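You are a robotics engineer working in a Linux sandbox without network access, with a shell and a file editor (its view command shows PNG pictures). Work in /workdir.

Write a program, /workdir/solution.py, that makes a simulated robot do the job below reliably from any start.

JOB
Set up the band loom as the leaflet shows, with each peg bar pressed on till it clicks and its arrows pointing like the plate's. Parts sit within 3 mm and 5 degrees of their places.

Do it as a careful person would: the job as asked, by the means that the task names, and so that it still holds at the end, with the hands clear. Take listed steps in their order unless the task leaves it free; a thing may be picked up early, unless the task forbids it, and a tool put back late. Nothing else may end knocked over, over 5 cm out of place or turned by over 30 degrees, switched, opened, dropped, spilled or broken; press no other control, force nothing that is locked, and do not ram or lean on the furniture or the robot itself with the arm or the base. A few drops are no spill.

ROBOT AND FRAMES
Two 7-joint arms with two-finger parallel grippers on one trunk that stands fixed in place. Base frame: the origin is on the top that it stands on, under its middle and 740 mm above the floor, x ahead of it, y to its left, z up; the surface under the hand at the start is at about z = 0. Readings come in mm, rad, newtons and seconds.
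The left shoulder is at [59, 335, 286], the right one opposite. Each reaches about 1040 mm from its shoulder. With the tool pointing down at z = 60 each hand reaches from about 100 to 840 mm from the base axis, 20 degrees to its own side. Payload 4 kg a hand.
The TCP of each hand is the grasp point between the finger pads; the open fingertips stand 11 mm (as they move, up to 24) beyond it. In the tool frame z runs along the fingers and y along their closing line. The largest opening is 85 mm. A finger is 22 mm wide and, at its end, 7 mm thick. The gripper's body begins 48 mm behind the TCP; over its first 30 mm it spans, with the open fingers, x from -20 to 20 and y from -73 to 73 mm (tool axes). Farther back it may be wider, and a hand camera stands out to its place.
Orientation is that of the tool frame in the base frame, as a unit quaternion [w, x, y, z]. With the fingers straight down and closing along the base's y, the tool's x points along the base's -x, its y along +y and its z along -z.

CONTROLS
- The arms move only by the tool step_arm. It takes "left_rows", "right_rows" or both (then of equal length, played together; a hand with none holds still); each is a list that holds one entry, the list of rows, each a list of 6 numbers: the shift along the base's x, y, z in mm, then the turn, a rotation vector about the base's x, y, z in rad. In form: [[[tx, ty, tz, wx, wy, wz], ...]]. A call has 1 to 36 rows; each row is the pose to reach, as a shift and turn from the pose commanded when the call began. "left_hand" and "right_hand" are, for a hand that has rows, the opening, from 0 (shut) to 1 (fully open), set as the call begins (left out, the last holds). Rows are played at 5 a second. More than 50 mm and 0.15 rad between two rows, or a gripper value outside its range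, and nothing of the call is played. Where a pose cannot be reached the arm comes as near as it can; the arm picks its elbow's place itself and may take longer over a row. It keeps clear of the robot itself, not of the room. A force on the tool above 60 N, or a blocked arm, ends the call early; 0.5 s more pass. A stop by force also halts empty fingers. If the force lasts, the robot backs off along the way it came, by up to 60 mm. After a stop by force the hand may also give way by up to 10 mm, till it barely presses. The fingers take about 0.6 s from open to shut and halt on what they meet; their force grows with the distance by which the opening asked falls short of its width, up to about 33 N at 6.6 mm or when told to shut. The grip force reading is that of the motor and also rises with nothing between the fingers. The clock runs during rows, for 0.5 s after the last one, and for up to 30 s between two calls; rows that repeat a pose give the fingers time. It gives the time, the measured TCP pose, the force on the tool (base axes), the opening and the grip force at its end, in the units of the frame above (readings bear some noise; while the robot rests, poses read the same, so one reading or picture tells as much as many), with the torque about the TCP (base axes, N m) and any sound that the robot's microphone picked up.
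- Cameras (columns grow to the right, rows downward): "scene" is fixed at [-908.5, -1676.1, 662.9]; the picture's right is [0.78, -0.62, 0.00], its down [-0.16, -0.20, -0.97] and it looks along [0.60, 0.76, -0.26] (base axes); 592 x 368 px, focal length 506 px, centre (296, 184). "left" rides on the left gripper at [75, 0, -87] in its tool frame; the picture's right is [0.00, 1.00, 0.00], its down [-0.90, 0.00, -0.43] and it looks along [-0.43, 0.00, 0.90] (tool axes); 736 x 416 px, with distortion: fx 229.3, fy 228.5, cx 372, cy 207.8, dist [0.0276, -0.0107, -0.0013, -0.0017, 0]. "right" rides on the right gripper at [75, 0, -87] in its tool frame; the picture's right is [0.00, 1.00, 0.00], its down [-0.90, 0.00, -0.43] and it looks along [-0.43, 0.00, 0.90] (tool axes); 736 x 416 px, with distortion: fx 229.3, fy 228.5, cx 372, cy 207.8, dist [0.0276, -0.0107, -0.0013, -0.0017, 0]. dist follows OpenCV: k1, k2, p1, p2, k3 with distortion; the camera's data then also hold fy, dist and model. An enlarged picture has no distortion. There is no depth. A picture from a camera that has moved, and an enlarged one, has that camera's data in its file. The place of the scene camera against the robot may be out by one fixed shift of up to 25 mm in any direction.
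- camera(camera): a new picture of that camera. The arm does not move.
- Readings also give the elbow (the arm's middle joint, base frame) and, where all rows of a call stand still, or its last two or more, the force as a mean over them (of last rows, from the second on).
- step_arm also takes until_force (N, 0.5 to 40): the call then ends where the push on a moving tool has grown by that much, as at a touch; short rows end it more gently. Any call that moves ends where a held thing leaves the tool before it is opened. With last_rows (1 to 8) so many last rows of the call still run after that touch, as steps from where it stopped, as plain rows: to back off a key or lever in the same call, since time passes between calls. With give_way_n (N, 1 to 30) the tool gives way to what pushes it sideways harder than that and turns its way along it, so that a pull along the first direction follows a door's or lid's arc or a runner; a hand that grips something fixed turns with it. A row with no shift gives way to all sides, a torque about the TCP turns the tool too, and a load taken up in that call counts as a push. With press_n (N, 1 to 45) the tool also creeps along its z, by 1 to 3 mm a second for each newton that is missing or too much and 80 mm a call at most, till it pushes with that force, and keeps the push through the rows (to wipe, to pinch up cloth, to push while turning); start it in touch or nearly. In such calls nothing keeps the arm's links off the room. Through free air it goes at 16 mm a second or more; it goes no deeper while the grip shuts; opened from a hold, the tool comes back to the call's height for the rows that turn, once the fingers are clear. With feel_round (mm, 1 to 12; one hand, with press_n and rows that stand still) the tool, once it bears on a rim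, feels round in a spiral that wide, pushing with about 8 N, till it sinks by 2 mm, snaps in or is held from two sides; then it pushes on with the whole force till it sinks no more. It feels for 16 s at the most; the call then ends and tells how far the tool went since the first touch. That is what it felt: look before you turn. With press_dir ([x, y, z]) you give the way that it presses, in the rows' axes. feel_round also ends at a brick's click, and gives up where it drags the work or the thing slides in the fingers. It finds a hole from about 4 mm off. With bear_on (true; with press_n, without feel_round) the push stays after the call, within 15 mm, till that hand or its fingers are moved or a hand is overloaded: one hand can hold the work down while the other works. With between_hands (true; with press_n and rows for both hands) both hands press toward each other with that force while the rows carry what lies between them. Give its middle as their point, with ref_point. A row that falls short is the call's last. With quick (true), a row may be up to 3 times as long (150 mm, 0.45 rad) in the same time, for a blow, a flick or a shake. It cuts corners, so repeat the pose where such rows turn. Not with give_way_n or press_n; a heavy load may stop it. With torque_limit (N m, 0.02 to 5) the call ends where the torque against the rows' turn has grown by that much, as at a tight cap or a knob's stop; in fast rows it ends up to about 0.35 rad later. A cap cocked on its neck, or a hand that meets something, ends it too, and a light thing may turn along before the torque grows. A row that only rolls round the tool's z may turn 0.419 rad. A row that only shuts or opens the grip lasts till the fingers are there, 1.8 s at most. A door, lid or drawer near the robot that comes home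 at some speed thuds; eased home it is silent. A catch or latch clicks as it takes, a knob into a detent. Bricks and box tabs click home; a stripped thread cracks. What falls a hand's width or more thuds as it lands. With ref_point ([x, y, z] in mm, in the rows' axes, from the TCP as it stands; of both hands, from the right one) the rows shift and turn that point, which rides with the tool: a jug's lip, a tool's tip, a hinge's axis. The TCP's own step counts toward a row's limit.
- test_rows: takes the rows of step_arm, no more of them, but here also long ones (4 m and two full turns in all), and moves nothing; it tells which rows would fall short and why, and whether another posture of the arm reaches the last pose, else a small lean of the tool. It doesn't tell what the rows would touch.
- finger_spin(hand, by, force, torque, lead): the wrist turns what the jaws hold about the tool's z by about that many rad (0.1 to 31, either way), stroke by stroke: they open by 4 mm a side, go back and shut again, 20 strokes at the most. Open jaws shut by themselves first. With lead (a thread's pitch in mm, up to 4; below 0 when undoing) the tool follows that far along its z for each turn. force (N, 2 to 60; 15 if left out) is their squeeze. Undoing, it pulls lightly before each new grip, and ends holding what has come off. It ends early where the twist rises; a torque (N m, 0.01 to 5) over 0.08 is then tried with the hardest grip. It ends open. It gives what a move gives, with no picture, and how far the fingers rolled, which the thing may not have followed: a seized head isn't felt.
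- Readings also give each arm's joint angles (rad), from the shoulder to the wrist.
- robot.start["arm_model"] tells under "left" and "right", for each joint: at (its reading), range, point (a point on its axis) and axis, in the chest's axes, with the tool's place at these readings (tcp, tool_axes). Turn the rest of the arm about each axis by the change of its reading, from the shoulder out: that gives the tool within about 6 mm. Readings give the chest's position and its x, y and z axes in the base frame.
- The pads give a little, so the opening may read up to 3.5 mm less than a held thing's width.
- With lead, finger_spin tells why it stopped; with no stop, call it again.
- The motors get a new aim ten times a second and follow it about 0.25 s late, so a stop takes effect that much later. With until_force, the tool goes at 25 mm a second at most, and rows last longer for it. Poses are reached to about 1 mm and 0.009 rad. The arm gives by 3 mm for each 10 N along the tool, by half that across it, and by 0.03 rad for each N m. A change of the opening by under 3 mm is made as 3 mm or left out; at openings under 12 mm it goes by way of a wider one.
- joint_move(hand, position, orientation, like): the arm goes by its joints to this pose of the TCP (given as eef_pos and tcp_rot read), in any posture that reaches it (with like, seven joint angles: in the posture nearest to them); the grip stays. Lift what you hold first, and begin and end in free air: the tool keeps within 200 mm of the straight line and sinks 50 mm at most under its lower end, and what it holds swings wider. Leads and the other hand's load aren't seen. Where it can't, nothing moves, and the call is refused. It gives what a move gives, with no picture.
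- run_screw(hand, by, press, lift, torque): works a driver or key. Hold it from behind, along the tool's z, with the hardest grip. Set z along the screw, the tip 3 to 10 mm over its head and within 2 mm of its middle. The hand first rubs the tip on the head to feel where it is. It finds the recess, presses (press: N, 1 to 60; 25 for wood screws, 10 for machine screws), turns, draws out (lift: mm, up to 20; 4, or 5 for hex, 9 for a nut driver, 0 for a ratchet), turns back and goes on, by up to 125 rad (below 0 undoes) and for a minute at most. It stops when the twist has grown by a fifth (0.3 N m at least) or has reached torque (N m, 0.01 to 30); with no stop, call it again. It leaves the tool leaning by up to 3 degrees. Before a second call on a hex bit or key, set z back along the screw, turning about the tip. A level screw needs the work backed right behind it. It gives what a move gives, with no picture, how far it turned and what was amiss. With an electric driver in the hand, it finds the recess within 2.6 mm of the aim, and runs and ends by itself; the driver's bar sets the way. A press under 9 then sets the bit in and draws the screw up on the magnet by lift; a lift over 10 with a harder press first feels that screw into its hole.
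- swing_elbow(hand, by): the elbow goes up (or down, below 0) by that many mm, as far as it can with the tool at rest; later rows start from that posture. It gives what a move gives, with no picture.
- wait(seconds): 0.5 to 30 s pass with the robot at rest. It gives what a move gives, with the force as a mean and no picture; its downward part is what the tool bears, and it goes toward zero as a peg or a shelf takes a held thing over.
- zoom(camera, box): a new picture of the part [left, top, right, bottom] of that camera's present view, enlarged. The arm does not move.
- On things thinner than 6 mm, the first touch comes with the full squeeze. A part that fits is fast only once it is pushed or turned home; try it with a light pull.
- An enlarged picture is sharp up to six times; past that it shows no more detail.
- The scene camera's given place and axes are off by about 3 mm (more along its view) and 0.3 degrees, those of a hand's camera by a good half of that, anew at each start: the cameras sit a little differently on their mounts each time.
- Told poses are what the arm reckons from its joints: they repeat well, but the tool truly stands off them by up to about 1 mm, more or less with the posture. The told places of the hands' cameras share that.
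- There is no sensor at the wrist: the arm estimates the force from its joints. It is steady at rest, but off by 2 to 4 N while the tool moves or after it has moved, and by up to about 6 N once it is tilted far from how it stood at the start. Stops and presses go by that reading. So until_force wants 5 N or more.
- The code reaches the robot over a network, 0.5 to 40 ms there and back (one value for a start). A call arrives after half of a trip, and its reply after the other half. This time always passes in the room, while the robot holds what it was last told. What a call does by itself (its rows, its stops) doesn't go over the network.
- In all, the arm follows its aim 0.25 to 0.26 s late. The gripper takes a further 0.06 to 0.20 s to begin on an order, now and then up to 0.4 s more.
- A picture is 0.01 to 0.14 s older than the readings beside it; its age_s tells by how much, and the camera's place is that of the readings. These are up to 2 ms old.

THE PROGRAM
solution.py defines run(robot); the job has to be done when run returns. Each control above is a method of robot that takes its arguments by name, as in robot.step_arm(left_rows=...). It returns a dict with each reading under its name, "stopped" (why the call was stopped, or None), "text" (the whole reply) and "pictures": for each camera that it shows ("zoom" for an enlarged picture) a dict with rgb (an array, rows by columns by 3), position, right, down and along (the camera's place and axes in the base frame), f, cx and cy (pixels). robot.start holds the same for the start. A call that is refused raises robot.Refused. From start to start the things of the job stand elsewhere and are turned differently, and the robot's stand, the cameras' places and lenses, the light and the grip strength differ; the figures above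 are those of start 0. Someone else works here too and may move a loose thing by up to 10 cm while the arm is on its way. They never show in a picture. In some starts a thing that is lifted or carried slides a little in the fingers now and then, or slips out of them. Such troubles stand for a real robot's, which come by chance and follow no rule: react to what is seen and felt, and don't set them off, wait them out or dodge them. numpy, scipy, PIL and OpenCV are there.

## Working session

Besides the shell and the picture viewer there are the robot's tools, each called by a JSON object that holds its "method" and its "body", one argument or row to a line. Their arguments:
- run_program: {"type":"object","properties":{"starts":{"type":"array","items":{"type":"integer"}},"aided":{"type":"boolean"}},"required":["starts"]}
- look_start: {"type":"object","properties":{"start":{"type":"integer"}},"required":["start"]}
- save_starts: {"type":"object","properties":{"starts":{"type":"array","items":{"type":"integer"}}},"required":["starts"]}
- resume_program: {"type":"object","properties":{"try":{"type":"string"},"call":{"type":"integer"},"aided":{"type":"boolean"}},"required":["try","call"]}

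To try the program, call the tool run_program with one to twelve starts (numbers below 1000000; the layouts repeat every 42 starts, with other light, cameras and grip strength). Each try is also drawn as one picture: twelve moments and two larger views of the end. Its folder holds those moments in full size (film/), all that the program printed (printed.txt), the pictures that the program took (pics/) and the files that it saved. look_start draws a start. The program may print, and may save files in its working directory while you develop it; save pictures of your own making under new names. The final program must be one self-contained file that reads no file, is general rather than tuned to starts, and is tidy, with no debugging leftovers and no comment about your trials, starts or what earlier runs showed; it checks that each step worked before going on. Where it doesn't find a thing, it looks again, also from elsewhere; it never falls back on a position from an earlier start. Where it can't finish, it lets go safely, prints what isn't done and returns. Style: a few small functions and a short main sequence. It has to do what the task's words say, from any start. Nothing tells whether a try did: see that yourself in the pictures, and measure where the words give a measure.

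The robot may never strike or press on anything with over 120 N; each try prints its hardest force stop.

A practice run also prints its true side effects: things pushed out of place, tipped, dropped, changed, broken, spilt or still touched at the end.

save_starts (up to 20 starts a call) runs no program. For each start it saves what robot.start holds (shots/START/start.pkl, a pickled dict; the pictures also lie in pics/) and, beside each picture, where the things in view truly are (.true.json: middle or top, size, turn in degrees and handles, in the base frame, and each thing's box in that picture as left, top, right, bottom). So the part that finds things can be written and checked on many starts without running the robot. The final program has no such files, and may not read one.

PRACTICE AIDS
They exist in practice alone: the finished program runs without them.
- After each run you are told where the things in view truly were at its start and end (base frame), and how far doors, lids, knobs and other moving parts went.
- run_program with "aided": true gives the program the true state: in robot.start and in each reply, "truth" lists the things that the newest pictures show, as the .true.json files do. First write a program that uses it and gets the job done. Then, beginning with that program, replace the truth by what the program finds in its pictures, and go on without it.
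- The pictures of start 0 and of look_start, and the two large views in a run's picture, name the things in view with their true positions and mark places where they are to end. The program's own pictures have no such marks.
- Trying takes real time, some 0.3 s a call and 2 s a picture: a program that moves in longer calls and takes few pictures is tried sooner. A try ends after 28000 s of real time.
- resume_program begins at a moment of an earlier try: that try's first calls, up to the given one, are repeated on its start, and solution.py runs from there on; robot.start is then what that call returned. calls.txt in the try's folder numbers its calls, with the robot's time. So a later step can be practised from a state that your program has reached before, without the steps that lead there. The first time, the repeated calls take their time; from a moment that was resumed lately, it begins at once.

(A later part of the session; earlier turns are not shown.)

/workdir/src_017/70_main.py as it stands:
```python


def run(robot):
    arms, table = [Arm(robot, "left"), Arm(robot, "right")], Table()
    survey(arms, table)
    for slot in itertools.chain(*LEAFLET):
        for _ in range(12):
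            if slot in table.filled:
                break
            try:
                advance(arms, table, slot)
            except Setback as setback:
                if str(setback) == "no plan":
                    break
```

```bash
cd /workdir && ls && wc -l src/*.py && cat src/70_main.py
```

```text
__pycache__
base.py
build.sh
dev.py
ed.py
kin.py
lg
lib.py
mont.py
ortho.py
pics
rp.py
runs
shots
sim.out
sim.py
solution.py
src
src_017
src_026
start0
t.py
t2.py
t_acc.py
t_ch.py
t_col.py
t_cup.py
t_end.py
t_h.py
t_nose.py
t_nw.py
t_ov.py
t_pl.py
t_plan.py
t_pr.py
t_rim.py
t_sc.py
t_slid.py
t_slip.py
t_slip2.py
truth.py
v
x_drop.py
x_exp.py
x_few.py
x_log.py
x_res.py
x_survey.py
   87 src/00_head.py
  113 src/10_kit.py
  317 src/15_vision.py
  146 src/20_kin.py
   98 src/25_room.py
  145 src/30_arm.py
   99 src/40_table.py
  327 src/50_plan.py
  383 src/60_act.py
   55 src/70_main.py
 1770 total


# ---------------------------------------------------------------- the job

def advance(arms, table, slots):
    """Does one thing toward filling the slots; tells whether there was anything to do."""
    if table.doubt is not None:
        reassess(arms, table)
    elif move := next_move(arms, table, slots):
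        make_move(arms, table, move)
    else:
        return not all(can_reach(arms, table, slot, 6) for slot in slots) and slide_plate(arms, table, slots)
    return True


def fill(arms, table, step):
    """Works on one step of the leaflet; tells whether it got done."""
    stuck = 0
    for _ in range(12 * len(step) + 12):
        slots = [slot for slot in step if slot not in table.filled]
        if not slots or stuck > 2:
            break
        try:
            if not advance(arms, table, slots):
                stuck, table.doubt = stuck + 1, table.plate[:3, 3]
        except Setback as setback:
            print("Setback:", setback)
    return all(slot in table.filled for slot in step)


def inspect(arms, table):
    """Looks the loom over from three sides and notes the slots that turn out not to be filled."""
    votes = Counter()
    for shot in views(arms, table, table.plate[:3, 3], (170, 230)):
        see_plate(shot, table)
        votes.update({slot: 1 if sits_in_slot(shot, table, slot) else -1 for slot in table.filled})
    table.filled = [slot for slot in table.filled if votes[slot] >= 0]
    if len(table.filled) < len(SLOTS):
        table.doubt = table.plate[:3, 3]


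def run(robot):
    arms, table = [Arm(robot, "left"), Arm(robot, "right")], Table()
    try:
        survey(arms, table)
        for _ in range(2):
            if len(table.filled) < len(SLOTS) and all(fill(arms, table, step) for step in LEAFLET):
                inspect(arms, table)
    except Setback as setback:
        print("Stopped:", setback)
    for arm in arms:
        with suppress(Setback):
            park(arms, table, arm)
    undone = Counter(slot.colour for slot in SLOTS if slot not in table.filled)
    print(f"Not in place: {dict(undone)}" if undone else "The loom is set up.")
```

```bash
cd /workdir && cat src/60_act.py
```

```text
# ---------------------------------------------------------------- getting about

def stopovers(side, start, goal, count):
    """Postures through which an arm may go: above both ends of its way, and scattered toward its parking place."""
    ends, random = np.array([start, goal]), np.random.default_rng(0)
    above = [inverse(side, shifted(forward(side, ends)[0], by * UP), ends[:, 2]) for by in (50, 130, 260)]
    scattered = [ends + share * (parked(side) - ends) * (random.random((2, 7)) < 0.6) + random.normal(0, 0.25, (2, 7))
                 for share in np.linspace(0.1, 1, count)]
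    stops = np.vstack(above + scattered + [parked(side)])
    return stops[within_limits(stops)]


def find_way(start, goal, stops, is_free):
    """The shortest free joint path to a goal by way of some of the stops, or None."""
    stops = np.vstack([start, goal, stops])
    lengths = norm(stops[:, None] - stops, axis=2) + 0.2
    queue, reached = [(0.0, 0.0, (0,))], set()
    while queue:
        _, gone, path = heapq.heappop(queue)
        here = path[-1]
        if here in reached or here and not is_free(joint_line(*stops[list(path[-2:])])):
            continue
        if here == 1:
            return joint_line(*stops[list(path)])
        reached.add(here)
        for k, length in enumerate(lengths[here]):
            heapq.heappush(queue, (gone + length + lengths[k, 1], gone + length, path + (k,)))
    return None


def travel(arms, table, arm, posture, opening=None, then=()):
    """Moves an arm to a posture along a clear way."""
    other = arms[arms[0] is arm]
    hand = np.vstack([hand_balls(width) for width in {arm.opening, opening or arm.opening}])
    if arm.load:
        hand = np.vstack([hand, load_balls(arm.load.colour, arm.in_hand)])
    blocks = table.obstacles(arm.load) + other.blocks(other.posture())
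    start, floor = arm.posture(), [block(pose(), (3000, 3000, 30))]

    def room(path):
        return clearance(*robot_balls(arm.side, path, hand), blocks + floor)

    ends = np.array([start, posture])
    places, leeway = forward(arm.side, ends)[0][:, :3, 3], np.minimum(room(ends), 20) - 2

    def is_free(path, allowance=0.0):
        """Near its ends a way may be as tight as they are; farther on it has to be wider."""
        away = norm(forward(arm.side, path)[0][:, None, :3, 3] - places, axis=2)
        needed = np.minimum((leeway + away / 12).min(1), 20) - allowance
        return all((room(path[k::4]) > needed[k::4]).all() for k in (3, 1) if k < len(path))

    def is_safe(path, descent):
        inside = within_limits(path[1:], 0.04).all() and within_limits(descent, 0.08).all()
        arm_room = clearance(*robot_balls(arm.side, descent, hand_balls(85)[-1:]), blocks)
        return inside and is_free(joint_line(*path), 5) and arm_room.min() > 10

    for count, allowance in ((40, 0), (150, 6)):
        stops = stopovers(arm.side, start, posture, count)
        way = find_way(start, posture, stops[room(stops) > 10], lambda path: is_free(path, allowance))
        if way is not None:
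            return check(arm.follow(way, is_safe, then, opening))
    raise Setback("there is no clear way")


def park(arms, table, arm):
    if gap(arm.tool, forward(arm.side, parked(arm.side)[None])[0][0])[0] > 30:
        travel(arms, table, arm, parked(arm.side))


def go_over(arms, table, choice, tools, opening, margin=1.5, but=None):
    """Parks one arm and brings the other, out of a choice, to the hover of one of the tool poses; gives that arm."""
    options = [(cost, k, posture, arm) for arm in choice for cost, k, posture in itertools.islice(
        stances(arm.side, arm.posture(), np.array(tools), opening, table.obstacles(but) + other_arm(arms, arm), margin), 1)]
    if not options:
        raise Setback("the place is out of reach")
    _, k, posture, arm = min(options, key=lambda option: option[0])
    park(arms, table, arms[arms[0] is arm])
    travel(arms, table, arm, posture, None if arm.load else opening, approach(tools[k]))
    arm.hover = arm.aim
    return arm


def check(trouble):
    if trouble:
        raise Setback(trouble.split(";")[0])


# ---------------------------------------------------------------- looking round

def station(x, y, yaw, z=330):
    return pose(x, y, z, yaw=yaw) @ DOWN


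def views(arms, table, place, heights, span=None):
    """Yields pictures of a place from three sides: enlarged ones if a span is given."""
    for bearing in (180, 60, 300):
        foot = pose(*place[:2], yaw=bearing) @ pose(105)
        tools = [foot @ pose(z=z, yaw=turn) @ pose(-75) @ DOWN for turn in (0, 45, -45, 90, -90) for z in heights]
        with suppress(Setback):
            arm = go_over(arms, table, arms, tools, 85)
            yield arm.look(place, span) if span else arm.look()


def look_round(arm, table):
    """A wide picture, followed by enlarged ones of the parts in it that are new."""
    shot = arm.look().without(table.seated())
    table.forget(shot)
    for colour in STOCK:
        for _, contour in blobs(shot, colour):
            place = shot.locate(contour.mean(0), 10)
            if table.missing()[colour] and table.near(colour, place, 25) is None:
                table.note(arm.look(place, 110))
    return shot


def look_for_askew(arms, table, shot, colour):
    """Takes a closer look at a patch of colour that no known part explains."""
    mask, lacking, pairs = table.unexplained(shot, colour), table.missing()[colour], []
    if mask is None:
        return
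    for shot in views(arms, table, shot.locate(np.argwhere(mask).mean(0)[::-1], 20), (90, 150), 75):
        table.note(shot)
        if table.missing()[colour] < lacking:
            return
        if (mask := table.unexplained(shot, colour)) is not None:
            pairs.append((shot, mask))
    if len(pairs) > 1 and (part := identify_askew(*zip(*pairs), colour)).score > 0.55:
        table.add_askew(part)


def search(arms, table, near):
    """Looks from above a place, and then from ever more places till all parts are found."""
    places = [(x, table.plate[1, 3] + y) for x in (200, 420) for y in (-400, -130, 130, 400)]
    places = [near[:2]] + sorted(places, key=lambda place: norm(place - near[:2]))
    for yaws, (x, y) in itertools.product([(180, 135, -135, 90, -90), (0, 45, -45)], places):
        with suppress(Setback):
            tools = [station(np.clip(x, 200, 480), min(y, table.left_wall - 130), yaw, z) for yaw in yaws for z in (150, 220)]
            arm = go_over(arms, table, arms, tools, 85)
            look_round(arm, table)
            for colour, shot in [(colour, arm.look()) for colour in table.missing()]:
                look_for_askew(arms, table, shot, colour)
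            if not table.missing():
                return


def see_plate(shot, table):
    """The plate's pose as a wide picture shows it, or None if it is not about where it was."""
    T, agreed = shot.without(table.seated()).fit(SHAPES["plate"], "plate", table.plate, NEARLY_LEVEL, (12, 8, 5, 3, 3))
    if agreed < 0.5:
        return None
    table.move_plate(levelled(T))
    return T


def locate_plate(arms, table):
    shots = []
    for shot in views(arms, table, table.plate[:3, 3], (170, 230)):
        if see_plate(shot, table) is not None:
            return
        shots.append(shot)
    found = find_plate(shots) if shots else None
    check(found is None and "the plate is not seen")
    table.plate = found


def reassess(arms, table):
    """Finds out how things stand after a setback."""
    near = table.doubt
    locate_plate(arms, table)
    search(arms, table, near)
    table.doubt = None


def side_wall(table, shots):
    table.left_wall = find_wall(shots, 1, max([400] + [part.centre[1] + 20 for part in table.loose]))
    return block(pose(0, table.left_wall + 500), (3000, 500, 2000))


def survey(arms, table):
    """Finds the walls, the leaflets, the plate, the parts and whatever else stands about."""
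    (left, right), shots = arms, []
    for arm in arms:
        goal = station(370, SHOULDER[arm.side][1], -90 if arm is left else 90) @ pose(pitch=-6)
        check(arm.set_joints(inverse(arm.side, goal, 0.0), goal))
        shots.append(look_round(arm, table))
    table.walls = [side_wall(table, shots), block(pose(1000), (700, 3000, 255))]
    tour = [(right, -50), (left, 50)] + [(left, table.left_wall - 200)] * int(table.left_wall > 630)
    for k, (arm, y) in enumerate(tour + [(right, 150), (left, -150)]):
        if k < len(tour) or table.plate is None:
            park(arms, table, right if arm is left else left)
            travel(arms, table, arm, inverse(arm.side, station(370, y, -90 if arm is left else 90), 0.0))
            shots.append(look_round(arm, table))
            table.plate = table.plate_at_first = find_plate(shots)
    check(table.plate is None and "the plate is not found")
    back = find_wall(shots, 0, table.plate[0, 3] + 260)
    table.walls = [side_wall(table, shots), block(pose(back + 500), (500, 3000, 2000))]
    table.leaflets = find_leaflets(shots, back)
    if table.missing():
        search(arms, table, table.plate[:3, 3])
    table.clutter = find_clutter(shots, table.obstacles()[1:])
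    table.doubt = None


# ---------------------------------------------------------------- handling parts

def lies_as_expected(arm, table, part):
    """Looks at a part from close by and brings its pose up to date."""
    expected, part.grain = part.pose, np.inf
    if part not in table.note(arm.look(part.centre, close=True)):
        table.lose(part)
        raise Setback("the part is not where it was")
    if not is_upright(part) and gap(part.pose, expected)[1] > 160:
        part.pose = part.pose @ pose(yaw=180)
    far, turn = gap(part.pose, expected)
    return far < 8 and turn < 12


def clasp(arm, tool, grip):
    """Goes down to a tool pose and shuts the fingers on what is there."""
    line = list(approach(tool))
    check(arm.play(line[:4]))
    check(arm.play(line[-1:], step=5, until_force=10) or arm.grip(0))
    check((arm.opening < 3 or abs(arm.opening - grip.width) > grip.slack) and "the grip missed")


def take(arms, table, move):
    """Grips a part and lifts it; not if it turns out to lie otherwise than was thought."""
    arm, part, grip = move.arm, move.part, move.grip
    go_over(arms, table, [arm], [part.pose @ grip.tool], grip.opening, grip.margin, part)
    if part.askew:
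        see_plate(arm.look(), table)
    elif not lies_as_expected(arm, table, part):
        return False
    clasp(arm, part.pose @ grip.tool, grip)
    held, planned = inv(arm.tool) @ part.pose, inv(grip.tool)
    arm.load, arm.in_hand = part, shifted(planned, (held - planned)[:3, 3] * (1, 0, 1))
    check(arm.play(list(approach(arm.aim)[::-1])))
    return True


def let_go(arm, opening):
    """Opens the fingers and draws the hand back."""
    arm.load = None
    arm.grip(opening)
    check(arm.play(list(approach(arm.aim)[::-1])))


def put_down(arms, table, move, release):
    """Sets the held part down on the table."""
    arm, line = move.arm, list(approach(release @ move.grip.tool))
    go_over(arms, table, [arm], line[-1:], move.grip.opening, but=move.part)
    check(arm.play(line[:3]))
    arm.play(line[-1:], step=5, until_force=8)
    check(arm.opening < 3 and "the part has slipped out")
    landed = arm.tool[2, 3] < line[-1][2, 3] + 6
    let_go(arm, move.grip.opening)
    return landed


def sits_in_hand(arm, table, grip):
    """Whether the part is still between the fingers as it was gripped."""
    colour, expected = arm.load.colour, arm.tool @ arm.in_hand
    shot = arm.look(Part(colour, expected).centre, 55, close=True).without(table.seated([colour]))
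    if colour in PEGS:      # a bar's far half lies in the shadow of the fingers
        shot.draw([cuboid((-80, 4), (-30, 30), (-10, 30))], arm.tool, shot.hidden)
    T, agreed = shot.fit(SHAPES[colour], colour, expected, IN_HAND, (24, 12, 6, 4), arm.tool[:3, :3])
    return abs(arm.opening - grip.width) < grip.slack and agreed > 0.45 and gap(T, expected)[0] < 2.5


def press_home(arm, goal):
    """Lowers the held part and pushes it in, feeling round if it catches; tells whether it is home."""
    is_bar, clicks = arm.load.colour in PEGS, arm.clicks
    force = 30 if is_bar else 10

    def is_home():
        return arm.clicks > clicks if is_bar else arm.tool[2, 3] < goal[2, 3] + 3

    arm.play([goal], step=3, until_force=8)
    for options in ({"press_n": force}, {"press_n": force + 8, "feel_round": 3}):
        if arm.tool[2, 3] < goal[2, 3] + 14 and arm.opening > 3:
            arm.play([arm.aim] * 5, **options)
        if is_home():
            return True
    return False


def sits_in_slot(shot, table, slot):
    """Whether a picture shows a slot filled. A bar has clicked, so it need only be there."""
    shape, expected = SHAPES[slot.colour], table.plate @ slot.place
    if slot.colour in PEGS:
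        return not shot.shows_bare(shape, expected, 0.5)
    T, agreed = shot.fit(shape, slot.colour, expected, reaches=(10, 6, 4, 3))
    far, turn = gap(T, expected)
    return agreed > 0.4 and far < (5 if slot.colour in CUPS else 2.5) and turn < 5


def line_up(arm, goal, height):
    """Moves across till the hand is over a goal, then down to a height above it."""
    check(arm.play([shifted(goal, z * UP) for z in (arm.tool[2, 3] - goal[2, 3], height, height)]))


def seat(arms, table, move):
    """Brings the held part to its slot, presses it home and looks whether it sits there."""
    arm, slot, opening = move.arm, move.slot, release_opening(move.grip, move.slot)
    go_over(arms, table, [arm], [move.release @ move.grip.tool], opening, 0.0, move.part)
    plate = see_plate(arm.look(), table)
    check(plate is None and "the plate is not where it was")
    line_up(arm, plate @ slot.place @ inv(arm.in_hand), 30)
    check(not sits_in_hand(arm, table, move.grip) and "the part has slid in the fingers")
    closer = see_plate(arm.look(), table)
    check(closer is None and slot.colour not in CUPS and "the plate is not where it was")    # a cup may hide it
    goal = (plate if closer is None else closer) @ slot.place @ inv(arm.in_hand)
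    line_up(arm, goal, 18)
    check(not press_home(arm, goal) and "the part does not go in")
    table.loose.remove(move.part)
    table.filled.append(slot)
    let_go(arm, opening)
    see_plate(arm.look(), table)
    if not sits_in_slot(arm.look((table.plate @ slot.place)[:3, 3]), table, slot):
        table.filled.remove(slot)
        raise Setback("the part is not seen in its place")


def free_hand(arms, table, move):
    """After a setback, puts the held part back where it lay, or else lowers it where it is."""
    arm, part = move.arm, move.part
    if arm.load is None:
        arm.grip(move.grip.opening)
        return arm.back_off()
    arm.grip(0)
    arm.back_off()
    with suppress(Setback):
        check(arm.opening < 3 and "the part has slipped out")
        return put_down(arms, table, move, shifted(part.pose, UP))
    table.lose(part, arm.tool[:3, 3])
    above, arm.load = arm.aim, None
    if arm.opening > 3:
        arm.play([shifted(above, (30 - above[2, 3]) * UP)], step=5, until_force=8)
    arm.grip(move.grip.opening)
    return arm.play([above])


def make_move(arms, table, move):
    """Carries out one move; whatever happens, the hand is empty and clear afterwards."""
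    part, tool = move.part, move.part.pose @ move.grip.tool
    try:
        if not take(arms, table, move):
            return
        if move.slot:
            return seat(arms, table, move)
        landed = put_down(arms, table, move, move.release)
        part.pose = move.rest
        if part.askew or not landed:
            table.lose(part)
    except Setback:
        table.failed += [tool] + [move.release @ move.grip.tool] * (move.arm.load is part and not move.slot)
        table.doubt = move.arm.tool[:3, 3]
        free_hand(arms, table, move)
        if part.askew:
            table.lose(part, table.doubt)
        raise


def slide_plate(arms, table, slots):
    """Slides the plate a little, by one of its bars, to where the slots can be reached; tells whether it did."""
    bars = sorted((slot for slot in table.filled if slot.colour in PEGS), key=lambda slot: norm(slot.place[:2, 3]))
    for goal, bar, arm in itertools.product(itertools.islice(roomy_places(arms, table, slots), 3), bars, arms):
        for grip in pinch(Part(bar.colour, np.eye(4)), np.eye(4), 16, 0, 5, tip_z=3.0):
            tools = np.array([plate @ bar.place @ grip.tool for plate in (table.plate, goal)])
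            blocks = table.fixtures() + other_arm(arms, arm)
            if len(list(stances(arm.side, arm.joints, tools, grip.opening, blocks))) == 2:
                go_over(arms, table, [arm], tools[:1], grip.opening, 0.0, bar)
                plate, table.doubt = see_plate(arm.look(), table), goal[:3, 3]
                check(plate is None and "the plate is not where it was")
                try:
                    clasp(arm, plate @ bar.place @ grip.tool, grip)
                    arm.play([goal @ inv(table.plate) @ arm.aim], step=5, until_force=20)
                    table.plate = levelled(arm.tool @ inv(bar.place @ grip.tool))
                finally:
                    let_go(arm, grip.opening)
                return True
    return False
```

```bash
cd /workdir && cat src/30_arm.py src/10_kit.py
```

```text
# ---------------------------------------------------------------- moving an arm

class Arm:
    """One arm with its gripper and camera."""

    def __init__(self, robot, side):
        self.robot, self.side, self.clicks = robot, side, 0
        self.read(robot.start)
        self.aim = self.tool        # the pose last commanded, from which rows count
        self.hover = None           # the pose from which the hand went down
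        self.lens = robot.start["pictures"][side]
        self.eye = inv(self.tool) @ camera_pose(self.lens)
        self.wood, self.calibrated = None, False
        self.load, self.in_hand = None, None    # the part in the fingers and its pose in the tool frame

    def read(self, reply):
        w, x, y, z = reply[self.side + "_tcp_rot"]
        self.tool = pose(*reply[self.side + "_eef_pos"])
        self.tool[:3, :3] = Rotation.from_quat([x, y, z, w]).as_matrix()
        self.joints = JOINT_SIGN[self.side] * reply[self.side + "_joint angles"]
        self.opening = reply[self.side + "_grip_width"]
        self.clicks += ("snap" in reply.get("heard", "")) - ("pop" in reply.get("heard", ""))

    def call(self, control, **arguments):
        """Makes a move; tells why it was stopped or refused, if it was."""
        try:
            reply = control(**arguments)
        except self.robot.Refused as refusal:
            return str(refusal)
        self.read(reply)
        return reply["stopped"]

    def posture(self):
        """The joint angles of the simple arm model at the present tool pose."""
        q = inverse(self.side, self.tool, self.joints[2])
        return q if np.abs(q - self.joints).max() < 0.3 else self.joints

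    def play(self, poses, opening=None, step=49.0, **options):
        """Moves straight from pose to pose; tells why the arm stopped early, if it did."""
        if opening is not None:
            options[self.side + "_hand"] = float(np.clip(opening / 85, 0, 1))
        poses = [T for a, b in zip([self.aim, *poses], poses) for T in straight(a, b, step)]
        for first in range(0, len(poses), 36):
            rows = poses[first:first + 36]
            options[self.side + "_rows"] = [[change(self.aim, T).tolist() for T in rows]]
            stopped = self.call(self.robot.step_arm, **options)
            far, turn = gap(self.tool, rows[-1])
            self.aim = self.tool if stopped or "press_n" in options or far > 3 or turn > 1.5 else rows[-1]
            if stopped:
                return stopped
        return None

    def grip(self, opening):
        """Sets the fingers, with the tool at rest."""
        return self.play([self.aim] * 2, opening)

    def back_off(self):
        """Goes back up to where the hand came down from."""
        return None if self.hover is None else self.play([self.hover], step=15)

    def set_joints(self, q, goal):
        x, y, z, w = Rotation.from_matrix(goal[:3, :3]).as_quat().tolist()
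        stopped = self.call(self.robot.joint_move, hand=self.side, position=goal[:3, 3].tolist(),
                            orientation=[w, x, y, z], like=(JOINT_SIGN[self.side] * q).tolist())
        self.aim = self.tool
        return stopped

    def follow(self, way, is_clear, then=(), opening=None):
        """Moves along a joint path, by rows if the elbow will behave and else by joint moves."""
        poses, kept, self.hover = forward(self.side, way)[0], [0], None
        for k in range(2, len(way)):
            far, turn = gap(poses[kept[-1]], poses[k])
            if far > 47 or turn > 8.2 or np.abs(way[k] - way[kept[-1]]).max() > 0.75 * JOINT_STEP:
                kept.append(k - 1)
        rows = list(poses[kept[1:] + [-1]])
        likely = predict(self.side, way[0], rows + list(then))
        smooth = np.abs(np.diff(likely[:len(rows) + 1], axis=0)).max() < JOINT_STEP
        if smooth and is_clear(likely[:len(rows) + 1], likely[len(rows):]):
            return self.play(rows, opening)
        covered = np.r_[0, np.abs(np.diff(way, axis=0)).max(1).cumsum()]
        legs = int(covered[-1] / 0.8) + 1
        for k in range(1, legs + 1):
            i = np.abs(covered - covered[-1] * k / legs).argmin()
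            if stopped := self.set_joints(way[i], poses[i]):
                return stopped
        return self.play([poses[-1]], opening)

    def zoom(self, at, span):
        size, f = np.array(self.lens["rgb"].shape[1::-1]), self.lens["f"]
        local = apply(inv(self.tool @ self.eye), at[None])[0]
        half = size / size[1] * np.clip(span * f / local[2], 40, size[1] / 2)
        middle = np.clip(local[:2] / local[2] * f + (self.lens["cx"], self.lens["cy"]), half, size - half)
        box = np.r_[middle - half, middle + half].round().astype(int).tolist()
        return self.robot.zoom(camera=self.side, box=box)["pictures"]["zoom"]

    def look(self, at=None, span=75.0, close=False):
        """A wide picture, or an enlarged one that shows at least this span round a point.

        The robot and its load are masked; in a close look at a part, only the hand is.
        """
        picture = self.robot.camera(camera=self.side)["pictures"][self.side] if at is None else self.zoom(at, span)
        turned = camera_pose(picture) @ inv(self.eye)
        self.tool = shifted(turned, (self.tool - turned)[:3, 3])
        if at is None and self.opening > 84 and not self.calibrated:
            self.calibrate(picture)
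        shot = Shot(picture, self.tool @ self.eye, self.wood)
        shot.draw(hand_shape(self.opening), self.tool, shot.hidden)
        if not close:
            shot.draw(COLUMNS, np.eye(4), shot.hidden)
        if self.load and not close:
            shot.draw(SHAPES[self.load.colour], self.tool @ self.in_hand, shot.hidden)
        return shot

    def calibrate(self, picture):
        """Learns the table's tint, and from the open finger pads where the camera truly sits."""
        self.wood = wood_tint(picture["rgb"])
        shot = Shot(picture, self.tool @ self.eye, self.wood)
        outer = [cuboid((4, 14), (s * 47.6, s * 72), (-50, 17)) for s in (1, -1)]
        roots = [cuboid((-15, 15), (s * 39, s * 72), (-50, -18)) for s in (1, -1)]
        shot.draw(outer + roots, self.tool, shot.hidden)
        pads, agreed = shot.fit(pad_shape(), "dark", self.tool, (5, 5, 5, 1e-4, 1e-4, 1e-4), (10, 6, 4, 3, 3))
        self.calibrated = agreed > 0.6
        if self.calibrated:
            self.eye = inv(self.tool) @ shifted(shot.camera, (self.tool - pads)[:3, 3])

    def blocks(self, q):
        """This arm as an obstacle to the other one."""
        (T,), (elbow,) = forward(self.side, q[None])
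        wrist = T[:3, 3] - HAND * T[:3, 2]
        return [rod(SHOULDER[self.side], elbow, 75), rod(elbow, wrist, 65), rod(wrist, T[:3, 3], 60),
                block(T @ pose(20, 0, -70), (80, 75, 95), 15)]


def straight(start, goal, step):
    """Poses along the straight way to a goal, close enough together for rows."""
    d = change(start, goal)
    n = int(max(norm(d[:3]) / step, norm(d[3:]) / 0.147)) + 1
    return [twist(np.r_[start[:3, 3], 0, 0, 0] + d * k / n) @ shifted(start, -start[:3, 3]) for k in range(1, n + 1)]


def joint_line(*postures):
    legs = [np.linspace(a, b, int(np.abs(b - a).max() / 0.012) + 2)[1:] for a, b in zip(postures, postures[1:])]
    return np.vstack([postures[0]] + legs)

# ---------------------------------------------------------------- the kit
# Shapes are lists of convex solids. Each thing's z points up from its underside; its x points
# along the arrows (plate, bars), toward the shaft (hook) or toward the dovetail (cups).

def prism(outline, *levels):
    return np.array([(x, y, z) for x, y in outline for z in levels], float)


def mirrored(outline):
    return list(outline) + [(x, -y) for x, y in outline]


def arc(x, y, radius, start=0, end=330):
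    angles = np.radians(np.arange(start, end + 1, 30))
    return list(zip(x + radius * np.cos(angles), y + radius * np.sin(angles)))


def cuboid(x, y, z):
    return np.array(list(itertools.product(x, y, z)), float)


def peg_places(pegs):
    return 20 * np.arange(pegs) - 10 * (pegs - 1)


def bar_shape(pegs):
    end = 10 * pegs - 0.5
    solids = [prism(mirrored([(-end, 8), (end - 4, 8), (end, 4)]), 0, 9)]
    for x in peg_places(pegs):
        for rings in (((9, 5), (11.3, 4.2), (14, 2.9)), ((14, 2.9), (24.3, 2.9)), ((24.5, 4.2), (25.7, 4.1))):
            solids.append(np.vstack([prism(arc(x, 0, r, 30), z) for z, r in rings]))
    return solids


def cup_shape():
    return [prism(mirrored(arc(16.3, 21.3, 5.6, 0, 90) + arc(-16.3, 21.3, 5.6, 90, 180)), 0, 25.2),
            prism(mirrored([(21, 7.8), (32, 13.2)]), 0, 13)]


def handle_shape():
    return [np.vstack([prism(mirrored([(-43, 5.9), (43, 5.9)]), 2, 11), prism(mirrored([(-43, 4), (43, 4)]), 0, 13),
                       prism(mirrored([(-44.8, 4), (44.8, 4)]), 2, 11)])]


def plate_shape():
    far = arc(118, 89, 6, 0, 90) + arc(-118, 89, 6, 90, 180) + [(x, NOTCH_Y + 14.1) for x in (-124, 124)]
    near = arc(118, -89, 6, 270, 360) + arc(-118, -89, 6, 180, 270) + [(x, NOTCH_Y - 14.1) for x in (-124, 124)]
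    lip = np.array([(114, 14.1), (124, 9.3), (124, 16), (114, 16)])
    lips = [lip * (sx, sy) + (0, NOTCH_Y) for sx in (1, -1) for sy in (1, -1)]
    middle = [(x, y) for x in (-114, 114) for y in (-10, 35)]
    return [prism(outline, 0, PLATE_TOP) for outline in [middle, far, near] + lips]


def pad_shape():
    """The open finger pads in the tool frame, as the hand's camera sees them."""
    return [cuboid((-10.55, 8.4), (s * 42.6, s * 49.6), (-19, 11.3)) for s in (1, -1)]


def hand_shape(opening):
    """What the hand hides from its camera, in the tool frame."""
    tip, half = fingertip(opening), opening / 2
    finger = [cuboid((-11, 11), (half + 0.5, half + 14), (tip - 45, tip + 1)),
              np.vstack([cuboid((-16, 16), (half + 1, half + 28), (tip - 42,)), cuboid((-22, 22), (10, 75), (-70,))])]
    return finger + [solid * (1, -1, 1) for solid in finger] + [cuboid((-35, 35), (-45, 45), (-62, -75))]


PLATE_TOP, NOTCH_Y, HOOK_Y = 8.0, 13.0, -81.0
ARROW = [prism(mirrored(outline), PLATE_TOP) + (0, HOOK_Y, 0) for outline in ([(58, 4), (91, 4)], [(90, 10), (112, 0)])]
PEGS, CUPS = {"green": 2, "purple": 3, "pink": 4}, ("blue", "yellow")
SHAPES = {colour: bar_shape(pegs) for colour, pegs in PEGS.items()}
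SHAPES.update(blue=cup_shape(), yellow=cup_shape(), orange=handle_shape(), plate=plate_shape())
LYING = [T @ pose(z=-13) for T in (pose(z=8, roll=90), pose(z=8, roll=-90), pose(z=12.7, roll=180))]
TOPPLED = [T @ pose(z=-12.6) for T in (pose(z=26.9, roll=90), pose(z=26.9, roll=-90), pose(z=21.9, pitch=-90),
                                       pose(z=12.6, roll=180))]
RESTS = {colour: [pose()] + (LYING if colour in PEGS else TOPPLED if colour in CUPS else []) for colour in SHAPES}
CORNERS = {colour: np.vstack(shape) for colour, shape in SHAPES.items()}
MIDDLES = {colour: (corners.min(0) + corners.max(0)) / 2 for colour, corners in CORNERS.items()}


@lru_cache
def bulk(colour):
    """Points all over a part."""
    shares = np.linspace(0, 0.5, 9)[:, None, None, None]
    points = np.vstack([(solid + shares * (solid[:, None] - solid)).reshape(-1, 3) for solid in SHAPES[colour]])
    return points[np.unique(points // 2, axis=0, return_index=True)[1]]


def slot_rows(*rows):
    """The colour and place on the plate of each bar in these (y, colours) rows."""
    slots = []
    for y, colours in rows:
        lengths = np.array([20 * PEGS[colour] for colour in colours])
        middles = lengths.cumsum() - lengths / 2 - lengths.sum() / 2
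        slots += [Slot(colour, pose(x, y, PLATE_TOP)) for colour, x in zip(colours, middles)]
    return slots


@dataclass(eq=False)
class Slot:
    colour: str
    place: np.ndarray       # in the plate's frame


OUTER, INNER, MIDDLE = ("green", "pink", "green"), ("purple",) * 3, ("pink", "green", "pink")
LEAFLET = [slot_rows((77, OUTER), (45, INNER), (13, MIDDLE)),
           slot_rows((-19, INNER), (-51, OUTER)),
           [Slot("orange", pose(-53, HOOK_Y, 12)), Slot("blue", pose(146.6, NOTCH_Y, yaw=180)),
            Slot("yellow", pose(-146.6, NOTCH_Y))]]
LANES = (61, 29, -3, -35)      # midway between the rows
SLOTS = [slot for step in LEAFLET for slot in step]
STOCK = Counter(slot.colour for slot in SLOTS)
KIT_HALF_WIDTH = 400        # farther than this to the right of the plate, things belong to another kit
```

```bash
cd /workdir && cat src/00_head.py src/40_table.py
```

```text
"""Sets up the band loom as its leaflet shows: 15 peg bars, then the hook and the two cups.

Lengths are in mm. Poses are 4x4 matrices in the base frame.
"""
import copy
import heapq
import itertools
from collections import Counter
from contextlib import suppress
from dataclasses import dataclass, replace
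from functools import cached_property, lru_cache

import cv2
import numpy as np
from scipy.ndimage import binary_fill_holes
from scipy.spatial.transform import Rotation

cv2.setNumThreads(1)


# ---------------------------------------------------------------- poses

def spin(axis, angles):
    """Rotation matrices about a coordinate axis (0, 1, 2), for angles in rad."""
    c, s = np.cos(angles), np.sin(angles)
    i, j = (axis + 1) % 3, (axis + 2) % 3
    R = np.zeros(np.shape(angles) + (3, 3))
    R[..., axis, axis] = 1
    R[..., i, i], R[..., i, j], R[..., j, i], R[..., j, j] = c, -s, s, c
    return R


def pose(x=0.0, y=0.0, z=0.0, yaw=0.0, pitch=0.0, roll=0.0):
    """A shift followed by turns (degrees) about z, y and x."""
    T = np.eye(4)
    T[:3, :3] = spin(2, np.radians(yaw)) @ spin(1, np.radians(pitch)) @ spin(0, np.radians(roll))
    T[:3, 3] = x, y, z
    return T


def twist(v):
    """The pose of a shift v[:3] and a rotation vector v[3:]."""
    T = np.eye(4)
    T[:3, :3] = cv2.Rodrigues(np.array(v[3:], float))[0]
    T[:3, 3] = v[:3]
    return T


def shifted(T, by):
    T = T.copy()
    T[..., :3, 3] += by
    return T


def heading(T, axis=0):
    return np.degrees(np.arctan2(T[1, axis], T[0, axis]))


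def levelled(T):
    """The same place and heading, flat on the table."""
    return pose(*T[:2, 3], yaw=heading(T))


def apply(T, points):
    return points @ np.swapaxes(T[..., :3, :3], -1, -2) + T[..., None, :3, 3]


def change(A, B):
    """Shift and rotation vector, in base axes, that lead from A to B."""
    turn = Rotation.from_matrix(B[:3, :3] @ A[:3, :3].T).as_rotvec()
    return np.r_[B[:3, 3] - A[:3, 3], turn]


def gap(A, B):
    """Distance (mm) and angle (degrees) between two poses."""
    d = change(A, B)
    return np.linalg.norm(d[:3]), np.degrees(np.linalg.norm(d[3:]))


inv, norm = np.linalg.inv, np.linalg.norm
UP = np.array([0.0, 0.0, 1.0])
DOWN = pose(roll=180)       # fingers down, camera on the +x side


class Setback(Exception):
    """A step did not work; the job goes on with a fresh look."""



# ---------------------------------------------------------------- what is where

class Table:
    """All that is known about the things on the table."""

    def __init__(self):
        self.walls, self.leaflets, self.clutter = [], [], []    # obstacles
        self.left_wall = None
        self.plate = self.plate_at_first = None
        self.loose = []
        self.filled = []        # slots that hold their part
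        self.doubt = None       # a place where things may not be as they are thought to be
        self.failed = []        # tool poses from which a move went wrong

    def things(self, but=None):
        """The colour and pose of each part."""
        return [(part.colour, part.pose) for part in self.loose if part is not but] + self.seated(but=but)

    def seated(self, colours=STOCK, but=None):
        return [(slot.colour, self.plate @ slot.place) for slot in self.filled if slot.colour in colours and slot is not but]

    def fixtures(self):
        return TRUNK + self.walls + self.leaflets + self.clutter

    def obstacles(self, but=None):
        blocks = [TABLE] + self.fixtures() + ([] if self.plate is None else plate_blocks(self.plate))
        return blocks + [b for colour, T in self.things(but) for b in part_blocks(colour, T)]

    def missing(self):
        return STOCK - Counter(colour for colour, _ in self.things())

    def failures(self, place, within):
        return sum(norm(tool[:3, 3] - place) < within for tool in self.failed)

    def near(self, colour, place, within):
        """The loose part of a colour that lies nearest to a place."""
        parts = [part for part in self.loose if part.colour == colour and norm(part.centre - place) < within]
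        return min(parts, key=lambda part: norm(part.centre - place), default=None)

    def lose(self, part, place=None):
        self.doubt = part.centre if place is None else place
        self.loose = [other for other in self.loose if other is not part]

    def move_plate(self, T):
        for part in self.loose:
            if part.askew and (np.abs(apply(inv(self.plate), part.centre[None])[0, :2]) < (124, 95)).all():
                part.pose = T @ inv(self.plate) @ part.pose
        self.plate = T

    def is_vacant(self, slot, but):
        """Whether no loose part but the given one lies in a slot's place."""
        blocks = [b for part in self.loose if part is not but for b in part_blocks(part.colour, part.pose)]
        return not blocks or clearance(apply(self.plate @ slot.place, bulk(slot.colour))[None], 0, blocks)[0] > 3

    def forget(self, shot):
        """Forgets the loose parts in whose places a picture shows the bare table or plate."""
        for part in self.loose:
            if shot.shows_bare(SHAPES[part.colour], part.pose, 0.75):
                self.lose(part)

    def note(self, shot):
        """Takes in the parts that a picture shows lying on the table."""
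        shot, seen = shot.without(self.seated()), []
        for found in find_parts(shot):
            part = self.near(found.colour, found.centre, 22)
            if part is None:
                self.loose.append(part := found)
            elif found.grain < max(1.2 * part.grain, 0.5):
                part.pose, part.score, part.grain, part.askew = found.pose, found.score, found.grain, False
            seen.append(part)
        self.forget(shot)
        return seen

    def add_askew(self, part):
        """Takes in a part that lies on something, which may be its slot."""
        for slot in SLOTS:
            far, turn = gap(part.pose, self.plate @ slot.place)
            if slot.colour == part.colour and slot not in self.filled and far < 2.5 and min(turn, 180 - turn) < 6:
                return self.filled.append(slot)
        return self.loose.append(part)

    def unexplained(self, shot, colour):
        """Hides the known things in a picture; gives the mask of the largest patch of a colour that is left."""
        own = np.isin(shot.labels, [NAMES.index(name) for name in (colour, "teal" if colour == "blue" else colour)])
        shot.draw([block_corners(b) for b in self.leaflets + self.clutter], np.eye(4), shot.hidden)
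        for other, T in self.things():
            rim = 1 + 2 * int(np.ceil(1.5 / shot.grain(T[:3, 3])))
            shot.hidden |= morph(shot.draw(SHAPES[other], T), cv2.MORPH_DILATE, rim, rim) & (~own | (other == colour))
        grain = shot.grain(shot.locate(shot.centre, 0))
        speck, gaps = max(2, round(2 / grain)), round(25 / grain)
        own = morph(own & (shot.hidden == 0), cv2.MORPH_OPEN, speck, speck)
        count, index = cv2.connectedComponents(morph(own, cv2.MORPH_CLOSE, gaps, gaps).astype(np.uint8))
        places = shot.locate(np.argwhere(own)[:, ::-1], 15)
        in_kit = (norm(places - self.plate[:3, 3], axis=1) < 600) & (places[:, 1] > self.plate[1, 3] - KIT_HALF_WIDTH)
        areas = np.bincount(index[own], in_kit & (places[:, 0] > -70), count) * grain ** 2
        patch = binary_fill_holes(own & (index == areas.argmax())) & (shot.hidden == 0)
        return patch.astype(np.uint8) if areas.max() > 100 else None
```

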